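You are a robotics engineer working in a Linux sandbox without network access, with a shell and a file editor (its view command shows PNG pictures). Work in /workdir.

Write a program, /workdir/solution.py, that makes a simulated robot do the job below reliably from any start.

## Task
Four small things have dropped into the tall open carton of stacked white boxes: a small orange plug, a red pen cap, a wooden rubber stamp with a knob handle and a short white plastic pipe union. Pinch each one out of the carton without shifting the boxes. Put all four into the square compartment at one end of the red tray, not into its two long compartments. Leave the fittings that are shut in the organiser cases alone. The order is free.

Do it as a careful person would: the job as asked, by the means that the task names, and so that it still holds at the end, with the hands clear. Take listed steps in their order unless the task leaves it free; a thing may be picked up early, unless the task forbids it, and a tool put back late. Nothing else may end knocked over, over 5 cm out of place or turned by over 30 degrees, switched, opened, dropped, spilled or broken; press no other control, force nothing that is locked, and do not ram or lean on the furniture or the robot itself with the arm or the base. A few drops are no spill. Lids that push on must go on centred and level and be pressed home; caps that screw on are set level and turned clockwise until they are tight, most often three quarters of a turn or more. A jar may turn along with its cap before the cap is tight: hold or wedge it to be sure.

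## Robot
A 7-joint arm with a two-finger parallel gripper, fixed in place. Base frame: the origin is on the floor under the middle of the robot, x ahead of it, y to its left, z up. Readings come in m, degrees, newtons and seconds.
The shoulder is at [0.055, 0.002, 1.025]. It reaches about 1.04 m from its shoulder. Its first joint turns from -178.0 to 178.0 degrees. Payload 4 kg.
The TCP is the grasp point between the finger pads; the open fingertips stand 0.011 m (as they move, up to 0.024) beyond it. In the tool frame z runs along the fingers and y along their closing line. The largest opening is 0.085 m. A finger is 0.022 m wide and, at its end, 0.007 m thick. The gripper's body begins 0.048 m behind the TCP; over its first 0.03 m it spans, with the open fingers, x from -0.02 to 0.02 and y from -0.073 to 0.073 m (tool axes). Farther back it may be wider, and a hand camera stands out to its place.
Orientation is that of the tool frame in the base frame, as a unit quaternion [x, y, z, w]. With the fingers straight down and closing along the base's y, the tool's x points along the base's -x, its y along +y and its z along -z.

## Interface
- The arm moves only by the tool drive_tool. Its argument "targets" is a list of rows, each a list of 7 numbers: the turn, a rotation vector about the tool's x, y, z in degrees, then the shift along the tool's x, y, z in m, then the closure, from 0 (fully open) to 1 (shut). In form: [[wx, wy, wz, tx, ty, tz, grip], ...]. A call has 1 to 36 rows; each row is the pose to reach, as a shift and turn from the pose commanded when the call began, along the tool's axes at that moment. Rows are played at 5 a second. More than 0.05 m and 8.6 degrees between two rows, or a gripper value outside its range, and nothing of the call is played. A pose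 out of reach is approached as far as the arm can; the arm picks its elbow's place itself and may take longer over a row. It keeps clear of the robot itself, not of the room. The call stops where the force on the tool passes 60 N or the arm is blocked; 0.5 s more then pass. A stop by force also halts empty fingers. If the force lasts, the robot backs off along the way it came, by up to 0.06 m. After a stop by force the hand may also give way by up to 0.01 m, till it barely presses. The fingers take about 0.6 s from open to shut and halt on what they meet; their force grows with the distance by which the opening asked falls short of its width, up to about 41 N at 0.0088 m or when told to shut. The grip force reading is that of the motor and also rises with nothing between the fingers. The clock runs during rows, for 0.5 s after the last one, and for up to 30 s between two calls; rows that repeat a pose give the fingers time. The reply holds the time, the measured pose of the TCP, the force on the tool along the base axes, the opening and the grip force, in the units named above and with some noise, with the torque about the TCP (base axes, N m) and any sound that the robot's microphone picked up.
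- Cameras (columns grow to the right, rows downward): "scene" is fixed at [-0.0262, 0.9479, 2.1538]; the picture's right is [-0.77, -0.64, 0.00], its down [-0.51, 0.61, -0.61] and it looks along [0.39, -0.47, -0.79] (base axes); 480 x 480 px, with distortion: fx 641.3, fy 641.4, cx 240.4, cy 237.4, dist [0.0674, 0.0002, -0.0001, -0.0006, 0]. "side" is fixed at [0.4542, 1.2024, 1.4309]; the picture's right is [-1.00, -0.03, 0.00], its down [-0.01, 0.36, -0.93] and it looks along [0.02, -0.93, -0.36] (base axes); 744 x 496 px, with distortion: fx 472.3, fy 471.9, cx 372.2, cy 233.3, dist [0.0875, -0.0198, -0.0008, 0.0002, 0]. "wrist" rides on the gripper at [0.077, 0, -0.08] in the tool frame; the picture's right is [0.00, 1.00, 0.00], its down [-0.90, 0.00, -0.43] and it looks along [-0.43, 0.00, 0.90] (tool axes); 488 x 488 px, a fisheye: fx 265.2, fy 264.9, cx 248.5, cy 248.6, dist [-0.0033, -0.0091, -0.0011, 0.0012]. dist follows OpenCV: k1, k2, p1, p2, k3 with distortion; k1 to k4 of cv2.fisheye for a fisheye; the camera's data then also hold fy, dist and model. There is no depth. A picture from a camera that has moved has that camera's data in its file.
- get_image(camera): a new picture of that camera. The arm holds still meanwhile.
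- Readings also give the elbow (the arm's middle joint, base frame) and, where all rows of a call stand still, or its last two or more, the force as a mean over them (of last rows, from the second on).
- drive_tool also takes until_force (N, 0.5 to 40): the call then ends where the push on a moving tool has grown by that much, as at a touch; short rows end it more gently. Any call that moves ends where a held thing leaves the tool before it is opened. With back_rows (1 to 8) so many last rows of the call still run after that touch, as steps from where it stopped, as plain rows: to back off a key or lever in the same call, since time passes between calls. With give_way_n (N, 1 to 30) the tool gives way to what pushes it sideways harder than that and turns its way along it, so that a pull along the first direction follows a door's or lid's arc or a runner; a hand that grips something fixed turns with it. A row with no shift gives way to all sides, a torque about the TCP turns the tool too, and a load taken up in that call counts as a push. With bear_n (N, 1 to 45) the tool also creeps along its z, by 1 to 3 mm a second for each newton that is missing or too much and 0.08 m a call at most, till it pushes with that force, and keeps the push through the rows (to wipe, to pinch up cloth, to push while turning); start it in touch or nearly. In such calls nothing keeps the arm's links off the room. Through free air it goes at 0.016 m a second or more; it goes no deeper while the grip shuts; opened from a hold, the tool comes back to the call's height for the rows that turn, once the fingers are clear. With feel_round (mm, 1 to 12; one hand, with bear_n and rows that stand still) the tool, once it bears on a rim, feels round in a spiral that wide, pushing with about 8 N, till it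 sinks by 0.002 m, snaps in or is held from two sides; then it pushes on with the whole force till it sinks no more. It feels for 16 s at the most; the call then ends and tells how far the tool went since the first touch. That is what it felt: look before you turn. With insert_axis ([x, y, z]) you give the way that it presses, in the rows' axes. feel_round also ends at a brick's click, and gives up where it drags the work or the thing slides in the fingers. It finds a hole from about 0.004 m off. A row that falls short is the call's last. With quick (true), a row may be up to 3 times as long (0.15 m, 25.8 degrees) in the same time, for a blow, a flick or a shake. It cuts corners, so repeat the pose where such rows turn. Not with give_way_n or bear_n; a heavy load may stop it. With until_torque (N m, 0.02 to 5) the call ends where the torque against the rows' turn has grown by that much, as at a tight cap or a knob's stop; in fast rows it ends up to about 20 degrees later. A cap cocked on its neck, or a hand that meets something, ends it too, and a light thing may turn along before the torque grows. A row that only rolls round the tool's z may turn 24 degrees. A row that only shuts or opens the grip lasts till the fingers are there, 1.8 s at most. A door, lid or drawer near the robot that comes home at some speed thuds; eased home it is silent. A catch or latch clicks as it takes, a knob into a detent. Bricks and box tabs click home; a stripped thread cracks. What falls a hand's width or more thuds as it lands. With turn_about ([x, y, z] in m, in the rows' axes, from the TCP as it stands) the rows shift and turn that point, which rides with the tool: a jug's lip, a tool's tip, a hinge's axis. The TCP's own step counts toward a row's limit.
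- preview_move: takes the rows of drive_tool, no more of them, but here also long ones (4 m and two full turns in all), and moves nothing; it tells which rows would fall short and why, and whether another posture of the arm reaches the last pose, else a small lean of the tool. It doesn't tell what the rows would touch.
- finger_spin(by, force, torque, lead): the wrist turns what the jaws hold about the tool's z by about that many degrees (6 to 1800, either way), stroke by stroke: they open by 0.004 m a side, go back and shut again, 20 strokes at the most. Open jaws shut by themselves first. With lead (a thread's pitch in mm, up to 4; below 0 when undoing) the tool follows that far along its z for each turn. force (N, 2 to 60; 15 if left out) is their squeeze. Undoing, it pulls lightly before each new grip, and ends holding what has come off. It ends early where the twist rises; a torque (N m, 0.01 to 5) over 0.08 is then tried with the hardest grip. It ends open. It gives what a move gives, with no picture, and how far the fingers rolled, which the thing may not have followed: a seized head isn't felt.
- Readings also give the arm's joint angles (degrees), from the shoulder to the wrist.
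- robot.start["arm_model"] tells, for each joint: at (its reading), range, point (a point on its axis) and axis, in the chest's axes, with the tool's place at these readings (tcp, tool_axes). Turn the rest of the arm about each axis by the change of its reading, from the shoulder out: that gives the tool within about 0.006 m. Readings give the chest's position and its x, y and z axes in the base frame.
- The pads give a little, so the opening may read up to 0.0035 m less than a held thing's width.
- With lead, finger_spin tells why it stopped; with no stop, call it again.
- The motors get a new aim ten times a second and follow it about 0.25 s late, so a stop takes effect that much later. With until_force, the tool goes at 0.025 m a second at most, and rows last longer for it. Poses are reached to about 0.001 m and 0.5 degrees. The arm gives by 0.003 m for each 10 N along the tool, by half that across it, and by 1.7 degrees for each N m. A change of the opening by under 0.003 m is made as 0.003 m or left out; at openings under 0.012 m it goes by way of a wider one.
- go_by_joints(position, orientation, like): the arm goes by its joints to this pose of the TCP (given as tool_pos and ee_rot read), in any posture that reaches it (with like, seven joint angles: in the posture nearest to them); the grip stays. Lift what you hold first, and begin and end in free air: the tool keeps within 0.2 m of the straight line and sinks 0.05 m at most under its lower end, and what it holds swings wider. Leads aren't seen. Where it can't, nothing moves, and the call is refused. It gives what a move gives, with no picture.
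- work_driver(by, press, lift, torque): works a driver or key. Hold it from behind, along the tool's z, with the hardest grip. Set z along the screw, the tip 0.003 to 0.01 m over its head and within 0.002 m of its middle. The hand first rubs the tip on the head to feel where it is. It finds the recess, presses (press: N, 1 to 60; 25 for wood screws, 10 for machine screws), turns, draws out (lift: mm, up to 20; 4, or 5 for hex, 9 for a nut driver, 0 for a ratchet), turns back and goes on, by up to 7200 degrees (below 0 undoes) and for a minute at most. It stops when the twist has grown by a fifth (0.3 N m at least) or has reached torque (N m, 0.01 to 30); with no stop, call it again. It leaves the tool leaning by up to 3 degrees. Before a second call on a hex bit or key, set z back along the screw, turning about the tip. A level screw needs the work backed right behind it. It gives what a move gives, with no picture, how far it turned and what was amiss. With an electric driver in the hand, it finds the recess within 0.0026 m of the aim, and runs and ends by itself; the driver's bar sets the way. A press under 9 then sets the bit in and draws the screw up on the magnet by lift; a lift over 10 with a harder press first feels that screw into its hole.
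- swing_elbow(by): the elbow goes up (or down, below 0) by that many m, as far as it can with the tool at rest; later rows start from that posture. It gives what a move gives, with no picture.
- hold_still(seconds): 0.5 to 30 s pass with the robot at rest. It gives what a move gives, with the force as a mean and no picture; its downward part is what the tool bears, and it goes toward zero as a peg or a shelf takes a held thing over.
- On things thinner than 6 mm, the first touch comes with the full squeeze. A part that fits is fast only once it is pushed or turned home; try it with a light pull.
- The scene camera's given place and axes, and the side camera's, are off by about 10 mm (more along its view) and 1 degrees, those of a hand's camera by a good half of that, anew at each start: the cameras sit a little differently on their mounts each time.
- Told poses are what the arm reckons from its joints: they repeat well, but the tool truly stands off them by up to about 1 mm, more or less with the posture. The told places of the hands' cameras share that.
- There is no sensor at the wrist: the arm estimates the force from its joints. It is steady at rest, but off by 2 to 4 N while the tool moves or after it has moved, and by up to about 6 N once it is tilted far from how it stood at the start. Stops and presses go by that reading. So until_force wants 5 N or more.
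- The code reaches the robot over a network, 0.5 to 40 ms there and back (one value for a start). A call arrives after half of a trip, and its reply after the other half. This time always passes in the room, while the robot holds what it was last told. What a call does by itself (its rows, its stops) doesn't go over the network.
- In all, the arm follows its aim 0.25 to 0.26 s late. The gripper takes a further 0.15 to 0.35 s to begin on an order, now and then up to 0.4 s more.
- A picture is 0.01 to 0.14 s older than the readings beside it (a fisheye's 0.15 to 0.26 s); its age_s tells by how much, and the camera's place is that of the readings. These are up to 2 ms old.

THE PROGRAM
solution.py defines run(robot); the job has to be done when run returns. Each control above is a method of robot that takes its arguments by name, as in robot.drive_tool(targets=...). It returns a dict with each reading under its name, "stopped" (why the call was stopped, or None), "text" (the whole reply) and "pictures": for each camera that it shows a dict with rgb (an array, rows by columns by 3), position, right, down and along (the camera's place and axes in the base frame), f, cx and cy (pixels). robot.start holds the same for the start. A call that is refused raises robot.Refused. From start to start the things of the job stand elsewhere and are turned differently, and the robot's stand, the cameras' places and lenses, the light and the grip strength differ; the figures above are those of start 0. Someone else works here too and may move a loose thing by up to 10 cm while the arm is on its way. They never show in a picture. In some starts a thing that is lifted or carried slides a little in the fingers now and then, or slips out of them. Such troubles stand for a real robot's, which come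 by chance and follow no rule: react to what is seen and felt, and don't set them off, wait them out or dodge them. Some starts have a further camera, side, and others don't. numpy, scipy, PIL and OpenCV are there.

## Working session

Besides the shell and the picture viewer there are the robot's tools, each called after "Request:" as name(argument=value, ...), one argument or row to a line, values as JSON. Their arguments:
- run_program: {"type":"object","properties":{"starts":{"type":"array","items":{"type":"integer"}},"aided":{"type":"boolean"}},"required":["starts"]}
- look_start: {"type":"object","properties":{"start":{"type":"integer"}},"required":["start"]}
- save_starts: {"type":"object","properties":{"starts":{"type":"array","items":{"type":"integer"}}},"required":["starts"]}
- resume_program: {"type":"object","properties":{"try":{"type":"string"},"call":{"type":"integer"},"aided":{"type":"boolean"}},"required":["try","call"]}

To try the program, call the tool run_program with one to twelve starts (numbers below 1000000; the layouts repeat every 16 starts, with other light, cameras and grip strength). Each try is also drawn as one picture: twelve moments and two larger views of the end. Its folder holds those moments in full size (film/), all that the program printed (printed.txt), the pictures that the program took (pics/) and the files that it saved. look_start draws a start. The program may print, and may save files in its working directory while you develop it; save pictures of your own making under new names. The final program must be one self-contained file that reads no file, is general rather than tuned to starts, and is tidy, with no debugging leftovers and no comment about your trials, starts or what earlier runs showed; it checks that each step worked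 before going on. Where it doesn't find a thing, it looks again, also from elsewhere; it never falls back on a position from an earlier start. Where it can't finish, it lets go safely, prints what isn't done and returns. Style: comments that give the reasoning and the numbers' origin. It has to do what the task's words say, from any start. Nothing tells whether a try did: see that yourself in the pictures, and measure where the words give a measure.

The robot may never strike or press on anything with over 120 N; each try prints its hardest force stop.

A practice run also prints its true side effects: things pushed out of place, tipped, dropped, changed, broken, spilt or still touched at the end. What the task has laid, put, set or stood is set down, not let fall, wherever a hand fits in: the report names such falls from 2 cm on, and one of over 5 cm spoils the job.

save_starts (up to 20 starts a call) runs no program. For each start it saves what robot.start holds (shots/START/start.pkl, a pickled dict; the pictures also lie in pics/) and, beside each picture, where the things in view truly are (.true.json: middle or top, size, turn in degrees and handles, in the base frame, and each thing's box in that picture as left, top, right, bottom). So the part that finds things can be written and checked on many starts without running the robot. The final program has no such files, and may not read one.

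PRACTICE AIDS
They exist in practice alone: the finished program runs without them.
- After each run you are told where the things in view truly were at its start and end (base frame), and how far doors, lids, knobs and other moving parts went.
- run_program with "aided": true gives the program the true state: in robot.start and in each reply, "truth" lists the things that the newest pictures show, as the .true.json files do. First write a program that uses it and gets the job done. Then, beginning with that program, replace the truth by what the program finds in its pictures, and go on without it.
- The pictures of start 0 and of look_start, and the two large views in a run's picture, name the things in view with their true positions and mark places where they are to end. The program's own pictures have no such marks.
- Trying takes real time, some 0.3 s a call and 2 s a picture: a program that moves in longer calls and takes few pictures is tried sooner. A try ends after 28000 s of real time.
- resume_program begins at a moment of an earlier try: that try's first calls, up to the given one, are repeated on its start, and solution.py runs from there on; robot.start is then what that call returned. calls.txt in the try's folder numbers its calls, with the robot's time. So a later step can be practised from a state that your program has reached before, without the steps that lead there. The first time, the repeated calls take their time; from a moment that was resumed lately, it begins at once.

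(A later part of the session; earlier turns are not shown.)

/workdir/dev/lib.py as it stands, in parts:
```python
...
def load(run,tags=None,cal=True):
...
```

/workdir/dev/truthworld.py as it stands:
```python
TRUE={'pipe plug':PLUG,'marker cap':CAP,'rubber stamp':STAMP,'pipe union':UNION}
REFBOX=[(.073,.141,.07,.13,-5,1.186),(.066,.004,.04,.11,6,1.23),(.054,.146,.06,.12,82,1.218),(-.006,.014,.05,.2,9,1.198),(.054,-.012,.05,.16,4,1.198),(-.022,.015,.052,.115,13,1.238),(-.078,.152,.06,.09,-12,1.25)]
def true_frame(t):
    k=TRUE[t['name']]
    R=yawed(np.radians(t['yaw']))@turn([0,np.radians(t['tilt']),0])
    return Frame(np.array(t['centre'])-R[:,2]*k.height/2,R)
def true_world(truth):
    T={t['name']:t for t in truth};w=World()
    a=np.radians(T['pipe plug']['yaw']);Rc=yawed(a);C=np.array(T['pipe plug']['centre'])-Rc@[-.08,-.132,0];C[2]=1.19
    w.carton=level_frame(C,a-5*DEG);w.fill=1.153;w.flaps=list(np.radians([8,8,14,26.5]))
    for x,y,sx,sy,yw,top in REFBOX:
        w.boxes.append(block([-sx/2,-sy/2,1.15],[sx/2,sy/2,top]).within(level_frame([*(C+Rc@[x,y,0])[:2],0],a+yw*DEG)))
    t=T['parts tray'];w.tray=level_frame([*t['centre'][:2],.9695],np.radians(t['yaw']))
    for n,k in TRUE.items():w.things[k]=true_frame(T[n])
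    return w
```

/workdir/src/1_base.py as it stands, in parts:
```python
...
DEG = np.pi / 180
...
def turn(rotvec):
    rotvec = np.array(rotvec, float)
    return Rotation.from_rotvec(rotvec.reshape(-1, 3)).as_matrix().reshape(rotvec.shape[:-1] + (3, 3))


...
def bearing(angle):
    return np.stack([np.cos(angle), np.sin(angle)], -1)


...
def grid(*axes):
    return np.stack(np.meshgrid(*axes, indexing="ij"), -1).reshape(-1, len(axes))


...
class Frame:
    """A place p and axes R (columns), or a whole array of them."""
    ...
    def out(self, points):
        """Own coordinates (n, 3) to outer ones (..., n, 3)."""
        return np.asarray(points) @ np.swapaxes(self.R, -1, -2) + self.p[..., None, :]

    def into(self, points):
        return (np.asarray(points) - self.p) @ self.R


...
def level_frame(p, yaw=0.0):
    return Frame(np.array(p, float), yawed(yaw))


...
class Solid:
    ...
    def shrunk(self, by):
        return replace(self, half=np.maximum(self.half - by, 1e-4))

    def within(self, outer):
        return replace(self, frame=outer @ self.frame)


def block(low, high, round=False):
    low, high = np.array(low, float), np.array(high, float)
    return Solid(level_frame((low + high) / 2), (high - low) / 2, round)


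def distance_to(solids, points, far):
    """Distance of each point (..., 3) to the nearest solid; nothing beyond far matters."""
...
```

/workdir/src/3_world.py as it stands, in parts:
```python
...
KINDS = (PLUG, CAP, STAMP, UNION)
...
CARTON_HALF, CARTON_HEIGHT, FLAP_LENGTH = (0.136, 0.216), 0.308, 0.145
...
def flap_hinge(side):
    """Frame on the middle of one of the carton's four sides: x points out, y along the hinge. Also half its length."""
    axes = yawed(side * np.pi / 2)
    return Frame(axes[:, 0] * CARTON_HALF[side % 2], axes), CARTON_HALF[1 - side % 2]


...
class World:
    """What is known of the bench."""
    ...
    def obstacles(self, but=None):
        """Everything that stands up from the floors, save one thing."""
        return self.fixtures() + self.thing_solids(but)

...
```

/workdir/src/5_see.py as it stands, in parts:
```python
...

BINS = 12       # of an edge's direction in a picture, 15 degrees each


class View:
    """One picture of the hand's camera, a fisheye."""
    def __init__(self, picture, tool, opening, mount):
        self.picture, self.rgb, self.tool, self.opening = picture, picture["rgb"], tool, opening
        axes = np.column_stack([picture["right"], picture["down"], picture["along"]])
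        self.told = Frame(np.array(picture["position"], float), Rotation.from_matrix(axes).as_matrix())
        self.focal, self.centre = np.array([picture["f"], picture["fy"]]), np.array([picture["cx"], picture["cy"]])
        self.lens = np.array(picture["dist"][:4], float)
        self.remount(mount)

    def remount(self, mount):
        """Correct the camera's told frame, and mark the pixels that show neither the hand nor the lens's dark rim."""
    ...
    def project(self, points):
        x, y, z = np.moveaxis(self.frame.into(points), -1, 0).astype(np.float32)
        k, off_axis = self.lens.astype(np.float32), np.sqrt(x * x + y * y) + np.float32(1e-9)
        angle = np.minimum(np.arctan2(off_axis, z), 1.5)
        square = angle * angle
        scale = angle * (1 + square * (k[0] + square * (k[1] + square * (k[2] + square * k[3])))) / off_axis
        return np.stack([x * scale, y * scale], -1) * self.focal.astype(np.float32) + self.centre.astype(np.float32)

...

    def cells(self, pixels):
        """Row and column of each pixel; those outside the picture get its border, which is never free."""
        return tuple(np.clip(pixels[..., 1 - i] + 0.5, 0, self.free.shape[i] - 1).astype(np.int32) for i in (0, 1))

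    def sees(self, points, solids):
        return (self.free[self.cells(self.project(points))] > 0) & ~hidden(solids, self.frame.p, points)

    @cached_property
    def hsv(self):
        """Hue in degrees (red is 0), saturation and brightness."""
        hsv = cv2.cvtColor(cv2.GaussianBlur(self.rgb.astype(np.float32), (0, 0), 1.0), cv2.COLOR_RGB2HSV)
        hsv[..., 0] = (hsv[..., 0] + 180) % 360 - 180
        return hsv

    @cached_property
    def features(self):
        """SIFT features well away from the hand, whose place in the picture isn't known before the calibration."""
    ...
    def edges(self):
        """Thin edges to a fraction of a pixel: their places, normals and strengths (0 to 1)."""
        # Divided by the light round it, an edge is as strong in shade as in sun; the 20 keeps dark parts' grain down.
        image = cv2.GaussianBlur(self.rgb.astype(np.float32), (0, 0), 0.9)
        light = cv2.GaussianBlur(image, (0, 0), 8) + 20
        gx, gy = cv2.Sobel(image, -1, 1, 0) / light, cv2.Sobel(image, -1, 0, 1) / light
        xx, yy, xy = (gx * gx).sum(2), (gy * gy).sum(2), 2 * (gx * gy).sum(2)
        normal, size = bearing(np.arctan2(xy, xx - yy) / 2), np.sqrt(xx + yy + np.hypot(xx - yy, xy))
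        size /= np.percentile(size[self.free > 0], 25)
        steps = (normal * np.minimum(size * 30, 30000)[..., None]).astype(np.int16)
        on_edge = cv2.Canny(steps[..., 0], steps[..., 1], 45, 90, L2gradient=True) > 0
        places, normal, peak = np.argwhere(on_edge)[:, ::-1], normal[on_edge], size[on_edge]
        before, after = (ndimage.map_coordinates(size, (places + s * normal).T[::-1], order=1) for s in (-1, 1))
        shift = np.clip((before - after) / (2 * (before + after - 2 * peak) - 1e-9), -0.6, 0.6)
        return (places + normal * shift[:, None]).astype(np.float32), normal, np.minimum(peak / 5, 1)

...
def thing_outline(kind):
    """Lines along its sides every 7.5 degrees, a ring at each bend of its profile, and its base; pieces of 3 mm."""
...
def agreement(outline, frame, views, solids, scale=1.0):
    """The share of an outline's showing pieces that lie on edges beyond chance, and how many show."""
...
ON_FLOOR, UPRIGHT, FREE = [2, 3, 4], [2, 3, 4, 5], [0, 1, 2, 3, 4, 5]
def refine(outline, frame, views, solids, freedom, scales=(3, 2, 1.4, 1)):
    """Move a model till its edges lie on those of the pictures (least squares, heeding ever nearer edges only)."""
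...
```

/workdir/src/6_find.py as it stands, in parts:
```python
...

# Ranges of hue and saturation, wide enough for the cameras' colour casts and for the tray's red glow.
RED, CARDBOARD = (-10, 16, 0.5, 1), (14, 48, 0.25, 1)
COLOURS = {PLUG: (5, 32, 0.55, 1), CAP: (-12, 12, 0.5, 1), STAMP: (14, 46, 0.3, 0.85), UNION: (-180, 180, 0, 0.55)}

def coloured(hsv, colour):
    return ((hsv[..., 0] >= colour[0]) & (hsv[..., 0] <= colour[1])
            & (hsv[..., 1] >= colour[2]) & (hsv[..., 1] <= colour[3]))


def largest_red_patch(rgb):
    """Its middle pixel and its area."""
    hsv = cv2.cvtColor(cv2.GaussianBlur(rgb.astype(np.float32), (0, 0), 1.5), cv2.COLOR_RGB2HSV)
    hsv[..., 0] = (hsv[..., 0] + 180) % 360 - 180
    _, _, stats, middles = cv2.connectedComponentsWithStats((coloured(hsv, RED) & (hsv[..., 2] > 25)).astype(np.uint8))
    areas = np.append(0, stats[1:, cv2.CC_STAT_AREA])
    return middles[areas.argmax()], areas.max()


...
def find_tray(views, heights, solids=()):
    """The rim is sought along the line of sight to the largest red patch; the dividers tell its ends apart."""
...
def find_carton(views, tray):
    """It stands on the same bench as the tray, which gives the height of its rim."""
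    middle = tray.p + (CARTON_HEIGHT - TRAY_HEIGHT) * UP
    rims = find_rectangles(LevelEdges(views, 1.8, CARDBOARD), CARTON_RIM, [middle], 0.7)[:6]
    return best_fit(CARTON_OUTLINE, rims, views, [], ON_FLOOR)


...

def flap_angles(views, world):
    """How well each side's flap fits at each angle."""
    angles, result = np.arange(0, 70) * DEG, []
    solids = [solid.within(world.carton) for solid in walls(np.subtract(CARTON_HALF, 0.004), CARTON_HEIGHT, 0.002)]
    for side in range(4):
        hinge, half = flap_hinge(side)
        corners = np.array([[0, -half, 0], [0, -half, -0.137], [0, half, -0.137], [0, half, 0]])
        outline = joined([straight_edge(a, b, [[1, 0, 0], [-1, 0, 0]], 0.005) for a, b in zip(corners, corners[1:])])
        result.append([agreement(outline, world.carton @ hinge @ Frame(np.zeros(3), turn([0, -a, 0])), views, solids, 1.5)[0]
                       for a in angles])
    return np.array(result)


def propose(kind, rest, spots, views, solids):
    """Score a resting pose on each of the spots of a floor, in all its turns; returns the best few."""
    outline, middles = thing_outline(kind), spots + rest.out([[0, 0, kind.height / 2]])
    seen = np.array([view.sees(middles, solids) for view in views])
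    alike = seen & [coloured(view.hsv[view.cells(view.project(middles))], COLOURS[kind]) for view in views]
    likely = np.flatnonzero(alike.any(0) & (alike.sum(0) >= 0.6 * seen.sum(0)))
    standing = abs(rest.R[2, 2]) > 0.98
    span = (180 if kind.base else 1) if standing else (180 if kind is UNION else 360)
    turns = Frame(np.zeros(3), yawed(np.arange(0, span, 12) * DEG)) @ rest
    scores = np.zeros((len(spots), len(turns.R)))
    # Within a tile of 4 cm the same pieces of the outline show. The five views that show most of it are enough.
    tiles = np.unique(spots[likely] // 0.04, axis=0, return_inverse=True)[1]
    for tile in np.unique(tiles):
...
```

View /workdir/dev/w.png

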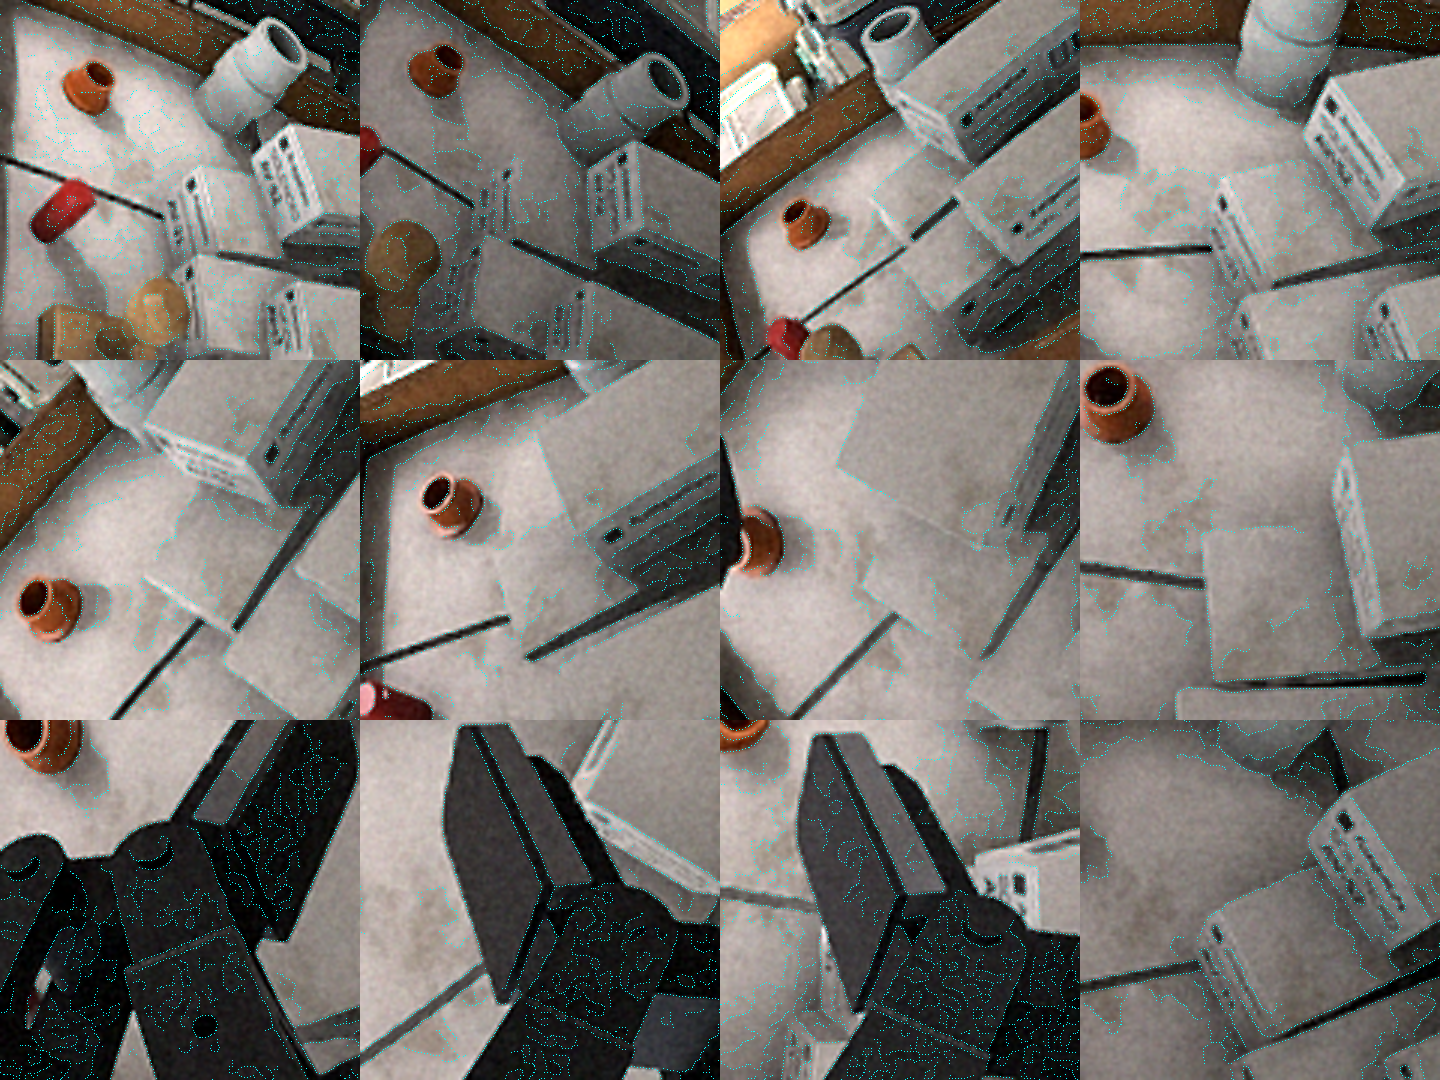

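```bash
cd /workdir && sed -i 's/light = cv2.GaussianBlur(image, (0, 0), 8) + 20/light = np.sqrt(cv2.GaussianBlur(image, (0, 0), 8) + 40)/; s/# Divided by the light round it, an edge is as strong in shade as in sun; the 20 keeps dark parts. grain down./# Grain grows with the root of the light, so this scale treats shade and sun alike./' src/5_see.py && grep -n "Grain" src/5_see.py && cd dev && python t2.py | sed 's/np.[a-z]*[0-9][0-9](\([-0-9.]*\))/\1/g' | grep -v "plug\|cap"
```

```text
71:        # Grain grows with the root of the light, so this scale treats shade and sun alike.
0 flaps [(15, 0.25, 0.17), (27, 0.21, 0.17), (9, 0.53, 0.08), (30, 0.29, 0.23)]
  fill 1.1525261289043267 6657
   rubber stamp [(0.32, 0.5, 1), (0.15, 0.14, 21), (0.14, 0.12, 11), (0.14, 0.13, 16)] [-0.2 -0.4  0.8] 2.6
   pipe union [(0.38, 0.51, 1), (0.17, 0.12, 234), (0.17, 0.12, 206), (0.17, 0.12, 179)] [ 0.1 -1.1  0.3] 1.1
3 flaps [(14, 0.2, 0.19), (29, 0.25, 0.23), (10, 0.55, 0.13), (30, 0.29, 0.25)]
  fill 1.1516923782880486 6655
   rubber stamp [(0.34, 0.53, 2), (0.17, 0.17, 19), (0.15, 0.18, 5), (0.14, 0.17, 12)] [-0.1 -2.5 -0.1] 2.5
   pipe union [(0.27, 0.46, 3), (0.17, 0.12, 183), (0.16, 0.1, 115), (0.15, 0.12, 153)] [-0.5 -2.6 -0.7] 1.1
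5 flaps [(17, 0.36, 0.16), (32, 0.19, 0.14), (8, 0.46, 0.15), (32, 0.31, 0.23)]
  fill 1.1538404490546672 6655
   rubber stamp [(0.37, 0.5, 1), (0.17, 0.21, 23), (0.16, 0.18, 17), (0.15, 0.17, 25)] [-0.1 -0.8  1. ] 2.7
   pipe union [(0.41, 0.48, 1), (0.16, 0.12, 135), (0.15, 0.14, 239), (0.14, 0.12, 112)] [-0.6 -1.2  0.4] 1.0
6 flaps [(12, 0.22, 0.17), (28, 0.25, 0.18), (9, 0.53, 0.09), (23, 0.28, 0.26)]
  fill 1.153158960324764 6657
   rubber stamp [(0.35, 0.51, 2), (0.14, 0.09, 238), (0.14, 0.12, 23), (0.14, 0.19, 13)] [-1.2 -1.2  0.9] 2.4
   pipe union [(0.34, 0.49, 1), (0.18, 0.48, 1), (0.16, 0.12, 187), (0.16, 0.11, 200)] [-0.6 -1.   1. ] 1.1
9 flaps [(9, 0.54, 0.12), (30, 0.27, 0.25), (15, 0.22, 0.16), (27, 0.2, 0.16)]
  fill 1.1557446453049791 6657
   rubber stamp [(0.32, 0.45, 5), (0.15, 0.12, 20), (0.14, 0.13, 21), (0.13, 0.1, 27)] [-3.6  1.2  2.7] 2.5
   pipe union [(0.25, 0.37, 5), (0.15, 0.07, 101), (0.14, 0.12, 192), (0.14, 0.09, 96)] [-3.7  1.8  3.1] 1.1
10 flaps [(11, 0.22, 0.2), (31, 0.24, 0.19), (10, 0.5, 0.12), (30, 0.27, 0.26)]
  fill 1.1525675207705535 6657
   rubber stamp [(0.37, 0.55, 2), (0.16, 0.18, 21), (0.16, 0.11, 229), (0.15, 0.11, 22)] [-1.3  0.7  0.7] 2.4
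   pipe union [(0.41, 0.52, 1), (0.18, 0.12, 81), (0.17, 0.13, 182), (0.16, 0.14, 163)] [-0.9  1.  -0.1] 1.0
```

View /workdir/dev/w.png

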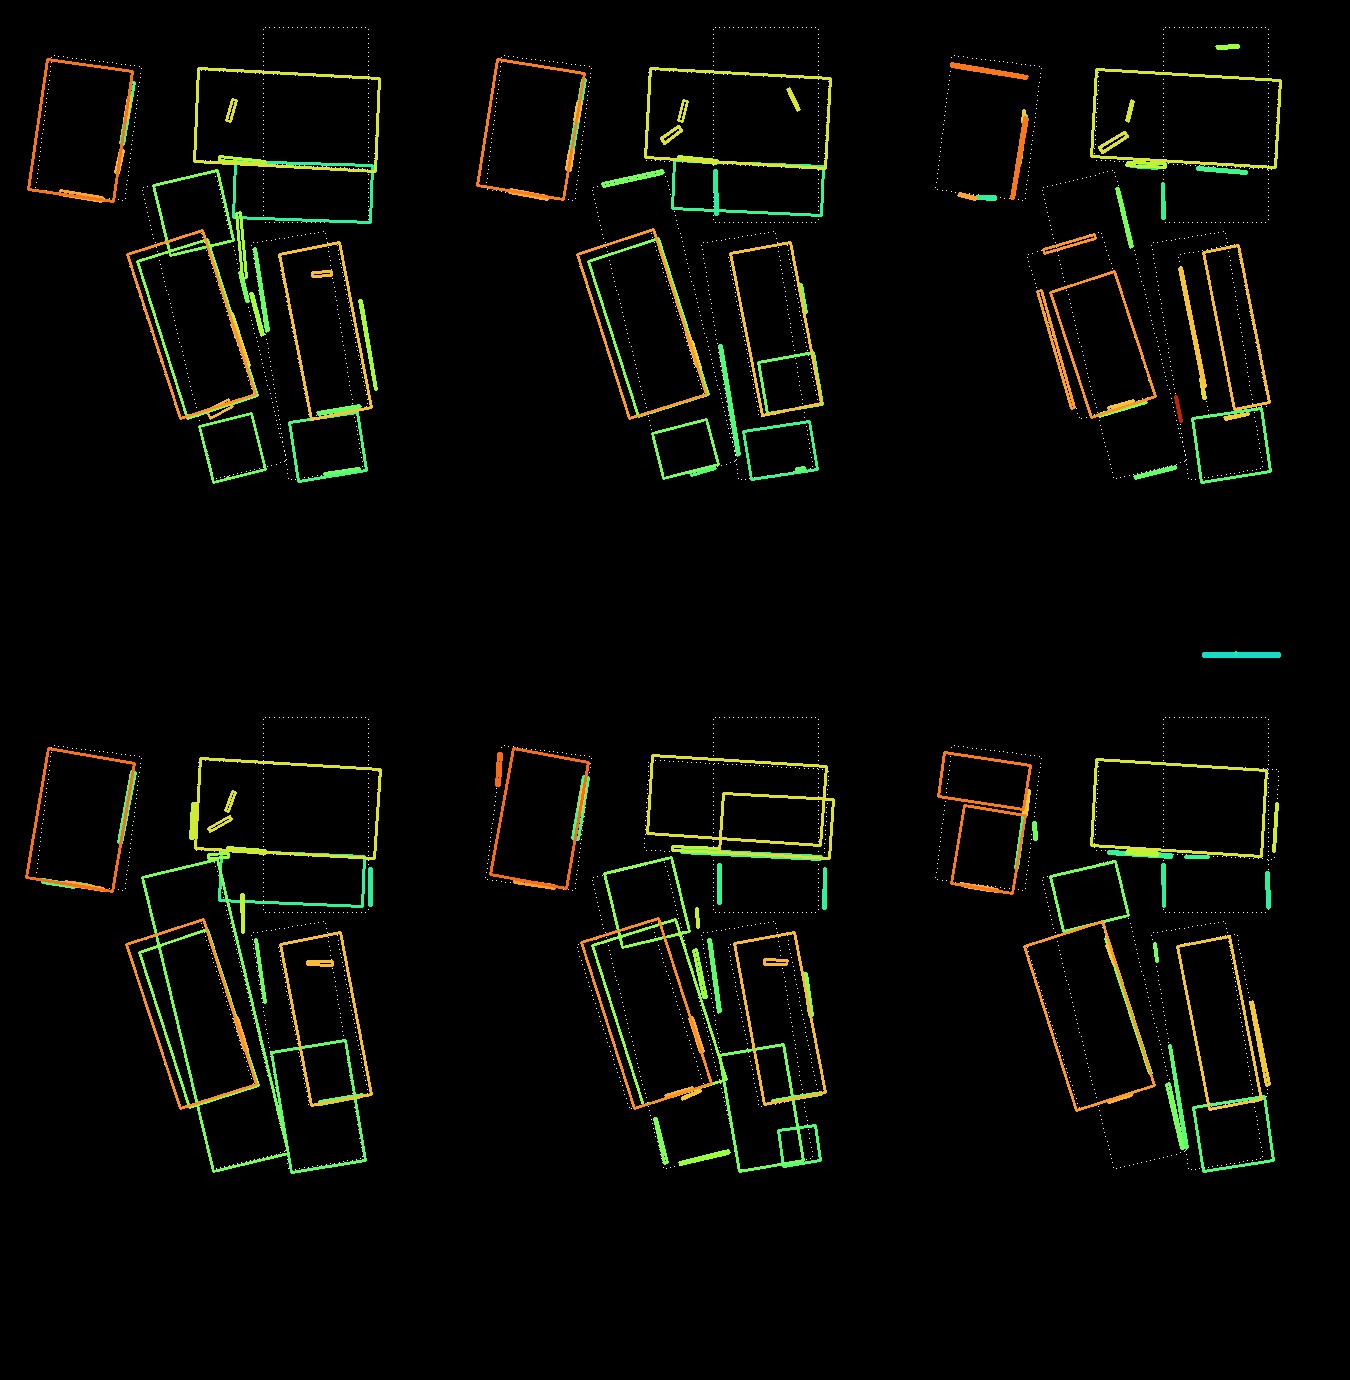

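```bash
cd /workdir/dev; cat > t1.py <<'EOF'
from lib import *
for s in (0,3,5,6,9,10):
    D,V=load(f'003_start{s}',['sweep','carton','tray']);w=World();w.tray=find_tray(V,np.arange(.96,.98,.005))[0];c=w.carton=find_carton(V,w.tray)[0]
    if c.into(w.tray.p)[1]>0:c=w.carton=c@level_frame([0,0,0],np.pi)
    solids=[block([-.136,-.216,-.3],[.136,.216,0]).shrunk(.003).within(c)]
    for side in range(4):
        hinge,half=flap_hinge(side);o=[]
        for a in np.arange(0,64,4)*DEG:
            P=(c@hinge@Frame(np.zeros(3),turn([0,-a,0]))).out(grid([0],np.linspace(-.8,.8,9)*half,[-.13,-.137]))
            seen=np.array([v.sees(P,solids) for v in V]);ok=np.array([coloured(v.hsv[v.cells(v.project(P))],CARDBOARD) for v in V])
            o.append(int(100*(seen&~ok).sum()/(seen.sum()+9)))
        print(s,side,o)
EOF
python t1.py
```

```text
0 0 [0, 0, 0, 52, 55, 56, 60, 74, 76, 75, 79, 79, 81, 83, 82, 82]
0 1 [0, 0, 0, 0, 0, 9, 16, 15, 9, 33, 67, 86, 73, 91, 88, 76]
0 2 [0, 0, 0, 0, 6, 13, 25, 43, 63, 46, 67, 88, 68, 66, 61, 75]
0 3 [0, 0, 0, 1, 0, 1, 0, 10, 58, 73, 81, 84, 87, 90, 91, 91]
3 0 [0, 0, 0, 50, 43, 53, 66, 67, 68, 68, 66, 66, 68, 71, 72, 73]
3 1 [0, 0, 0, 0, 0, 0, 0, 18, 21, 54, 75, 49, 77, 86, 80, 73]
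3 2 [0, 0, 0, 0, 3, 2, 15, 16, 14, 23, 56, 48, 37, 34, 26, 32]
3 3 [0, 0, 0, 0, 0, 0, 0, 0, 8, 18, 22, 22, 38, 42, 46, 50]
5 0 [4, 0, 0, 70, 43, 66, 64, 68, 63, 65, 66, 77, 80, 81, 83, 82]
5 1 [0, 0, 0, 0, 0, 0, 0, 0, 11, 40, 75, 53, 80, 89, 86, 75]
5 2 [0, 1, 4, 0, 5, 27, 41, 40, 37, 39, 58, 71, 69, 69, 61, 54]
5 3 [0, 0, 0, 0, 0, 0, 0, 1, 8, 15, 26, 39, 48, 49, 52, 52]
6 0 [0, 0, 0, 49, 45, 60, 65, 62, 63, 63, 69, 69, 68, 69, 77, 78]
6 1 [0, 0, 0, 0, 0, 0, 18, 6, 16, 40, 62, 63, 75, 91, 82, 75]
6 2 [0, 0, 18, 0, 12, 8, 26, 31, 41, 39, 74, 81, 56, 58, 53, 69]
6 3 [0, 0, 0, 0, 1, 1, 0, 6, 39, 48, 54, 54, 62, 68, 71, 73]
9 0 [0, 0, 0, 71, 59, 63, 77, 74, 70, 67, 66, 66, 68, 71, 72, 76]
9 1 [0, 0, 0, 0, 0, 0, 0, 0, 23, 49, 67, 48, 83, 91, 86, 75]
9 2 [0, 0, 0, 0, 6, 4, 20, 35, 46, 43, 74, 71, 49, 53, 48, 67]
9 3 [0, 0, 0, 0, 0, 0, 0, 0, 21, 39, 47, 52, 63, 64, 67, 67]
10 0 [0, 0, 0, 46, 45, 60, 70, 64, 67, 73, 74, 69, 70, 71, 73, 75]
10 1 [0, 0, 0, 0, 0, 0, 18, 6, 30, 60, 60, 66, 86, 92, 89, 74]
10 2 [0, 0, 9, 0, 15, 8, 35, 52, 53, 47, 80, 80, 65, 57, 58, 69]
10 3 [0, 1, 1, 0, 1, 1, 2, 6, 54, 76, 82, 76, 81, 84, 82, 84]
```

```bash
cd /workdir && python - <<'EOF'
s=open('src/6_find.py').read()
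old=s[s.index("def flap_angles"):s.index("def propose")]
s=s.replace(old,'''def find_flaps(views, carton):
    """Each flap is taken to stand out as far as the pictures allow: till its end would cover what isn't cardboard."""
    body, angles, found = block([*np.negative(CARTON_HALF), -CARTON_HEIGHT], [*CARTON_HALF, 0]), np.arange(0, 91, 2) * DEG, []
    for hinge, half in map(flap_hinge, range(4)):
        flaps = carton @ hinge @ Frame(np.zeros(3), turn(np.outer(angles, [0, -1, 0])))
        ends = flaps.out(grid([0], np.linspace(-0.8, 0.8, 9) * half, [-0.9 * FLAP_LENGTH, -0.95 * FLAP_LENGTH])).reshape(-1, 3)
        seen = np.array([view.sees(ends, [body.shrunk(0.003).within(carton)]) for view in views])
        other = seen & ~np.array([view.shows(ends, CARDBOARD) for view in views])
        share = other.sum(0).reshape(len(angles), -1).sum(1) / (seen.sum(0).reshape(len(angles), -1).sum(1) + 10)
        found.append(angles[np.argmax(np.append(np.minimum(share[1:], share[:-1]) > 0.06, True))])
    return found


''')
s=s.replace("[coloured(view.hsv[view.cells(view.project(middles))], COLOURS[kind]) for view in views]","[view.shows(middles, COLOURS[kind]) for view in views]")
old=s[s.index("# Ranges of hue"):s.index("def largest_red_patch")]
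s=s.replace(old,'')
old2=s[s.index("    hsv = cv2.cvtColor(cv2.GaussianBlur(rgb"):s.index("    _, _, stats")]
s=s.replace(old2,"    hsv = to_hsv(rgb)\n")
open('src/6_find.py','w').write(s)
v=open('src/5_see.py').read()
v=v.replace("15 degrees each\n\n\n","15 degrees each\n\n"+old.replace("def coloured",'''def to_hsv(rgb):
    """Hue in degrees (red is 0), saturation and brightness."""
    hsv = cv2.cvtColor(cv2.GaussianBlur(rgb.astype(np.float32), (0, 0), 1.0), cv2.COLOR_RGB2HSV)
    hsv[..., 0] = (hsv[..., 0] + 180) % 360 - 180
    return hsv


def coloured'''))
old=v[v.index("    @cached_property\n    def hsv"):v.index("    @cached_property\n    def features")]
v=v.replace(old,'''    def shows(self, points, colour):
        return coloured(self.hsv[self.cells(self.project(points))], colour)

''')
v=v.replace("        self.remount(mount)\n","        self.hsv = to_hsv(self.rgb)\n        self.remount(mount)\n")
open('src/5_see.py','w').write(v)
EOF
cd dev; cat > t1.py <<'EOF'
from lib import *
import collections
R=collections.defaultdict(list);rng=np.random.default_rng(0)
for run in ['004_start0','004_start3']+[f'005_start{i}' for i in (1,2,4,5,6,7,8,9)]:
    D,V=load(run);w=true_world(D['start']['truth'])
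    for v in V:
        for n,t in v.truth.items():
            if n in TRUE:w.things[TRUE[n]]=true_frame(t)
        tag=v.tag.split()[0]
        if tag not in('hover','at','left','end'):continue
        for k in KINDS:
            if (k.name in v.tag or tag=='end') and w.things[k].R[2,2]>.99:
                o=thing_outline(k);S=w.obstacles(but=k);f=refine(o,w.things[k],[v],S,ON_FLOOR,(5,3,2,1.4,1));a,n=agreement(o,f,[v],S)
                bad=[]
                for d in bearing(rng.uniform(0,7,4)):
                    g=Frame(f.p+[*(d*rng.uniform(.02,.05)),0],f.R)
                    if distance_to(S,g.out(k.points),.01).min()>0:bad.append(agreement(o,refine(o,g,[v],S,ON_FLOOR,(5,3,2,1.4,1)),[v],S)[0])
                R[tag,k.name].append(f'{a:.2f}/{n}/{np.linalg.norm(f.p-w.things[k].p)*1000:.0f}/{max(bad,default=0):.2f}'.replace('0.','.'))
for k in sorted(R):print(k[0],k[1][-4:],*R[k])
EOF
python t1.py
```

```text
at plug .44/88/2/.04 .48/78/2/.10 .41/12/2/.08 .41/89/2/.11 .53/76/1/.14 .39/80/1/.13 .49/81/1/.16 .45/90/1/.09 .49/91/1/.08 .44/91/3/.09
at nion .44/90/2/.17 .44/88/2/.11 .44/83/1/.06 .43/90/1/.09 .43/87/1/.04 .41/105/1/.06 .41/90/1/.03 .42/83/1/.08 .45/98/1/.08 .58/89/2/.12
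at  cap .50/52/1/.09 .56/58/1/.14 .57/58/0/.12 .52/56/2/.11 .51/54/2/.11 .60/58/2/.11 .52/58/1/.14 .54/58/1/.29 .58/56/1/.07 .44/56/3/.08
at tamp .43/106/2/.11 .45/103/3/.10 .46/107/2/.07 .44/131/2/.13 .43/109/1/.09 .32/95/2/.12 .43/97/1/.00 .40/76/0/.10 .46/118/2/.09 .37/124/3/.00
end plug .00/0/11/.00 .41/91/3/.00 .63/80/1/.15 .42/92/2/.00 .29/58/6/.00 .53/25/6/.00 .45/78/3/.05 .50/86/1/.00 .16/87/10/.00
end nion .47/187/4/.29 .56/176/3/.14 .57/175/1/.00 .51/164/2/.00 .49/181/2/.14 .45/111/2/.00 .30/25/4/.00 .51/54/2/.00 .50/133/2/.00 .49/165/2/.00
end  cap .43/48/2/.18 .54/32/2/.03 .46/58/0/.19 .42/43/3/.25 .47/39/2/.25 .52/32/1/.20 .64/32/2/.07 .60/32/0/.02 .54/32/1/.00
end tamp .45/78/1/.00 .54/113/1/.25 .42/117/3/.10 .56/99/1/.16 .56/77/2/.00 .16/4/3/.22 .54/121/1/.00 .33/8/1/.00 .50/106/2/.00 .50/112/2/.00
hover plug .53/84/2/.09 .55/82/2/.06 .57/81/1/.09 .57/78/2/.06 .63/72/1/.11 .48/77/2/.05 .51/80/1/.04 .56/81/1/.08 .57/80/1/.08 .59/82/1/.04 .52/84/2/.07
hover nion .44/93/2/.06 .52/96/2/.13 .52/96/1/.08 .47/93/1/.05 .44/86/2/.08 .42/95/2/.10 .44/96/1/.00 .48/97/1/.08 .54/91/1/.09 .45/94/1/.07 .60/101/2/.00
hover  cap .47/32/1/.09 .51/40/1/.07 .57/44/0/.11 .53/58/2/.17 .52/32/3/.12 .57/56/2/.18 .56/48/2/.17 .45/32/1/.09 .63/58/1/.12 .52/58/2/.16
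hover tamp .42/105/1/.10 .36/98/2/.08 .46/104/2/.00 .44/117/2/.11 .44/109/2/.25 .53/109/1/.07 .47/104/1/.09 .56/79/0/.17 .47/107/2/.09 .45/124/3/.08
left plug .52/83/1/.05 .31/86/2/.14 .00/0/0/.00 .37/84/1/.00 .46/84/1/.10 .37/85/1/.11 .41/85/2/.06 .48/85/1/.02 .40/85/1/.14
left nion .57/110/1/.00 .57/115/2/.00 .63/116/1/.11 .53/101/2/.07 .61/116/1/.00 .46/111/1/.12 .60/116/2/.00 .49/110/1/.00 .58/116/2/.00
left  cap .46/32/1/.02 .56/32/2/.11 .54/32/1/.11 .50/32/3/.10 .51/32/2/.11 .49/32/2/.08 .48/32/1/.07 .51/30/1/.12 .44/32/1/.22
left tamp .53/100/1/.15 .52/99/2/.00 .50/99/1/.00 .59/109/1/.09 .60/111/2/.20 .59/111/1/.00 .52/99/2/.17 .64/82/2/.18 .50/98/2/.19 .43/108/1/.14
```

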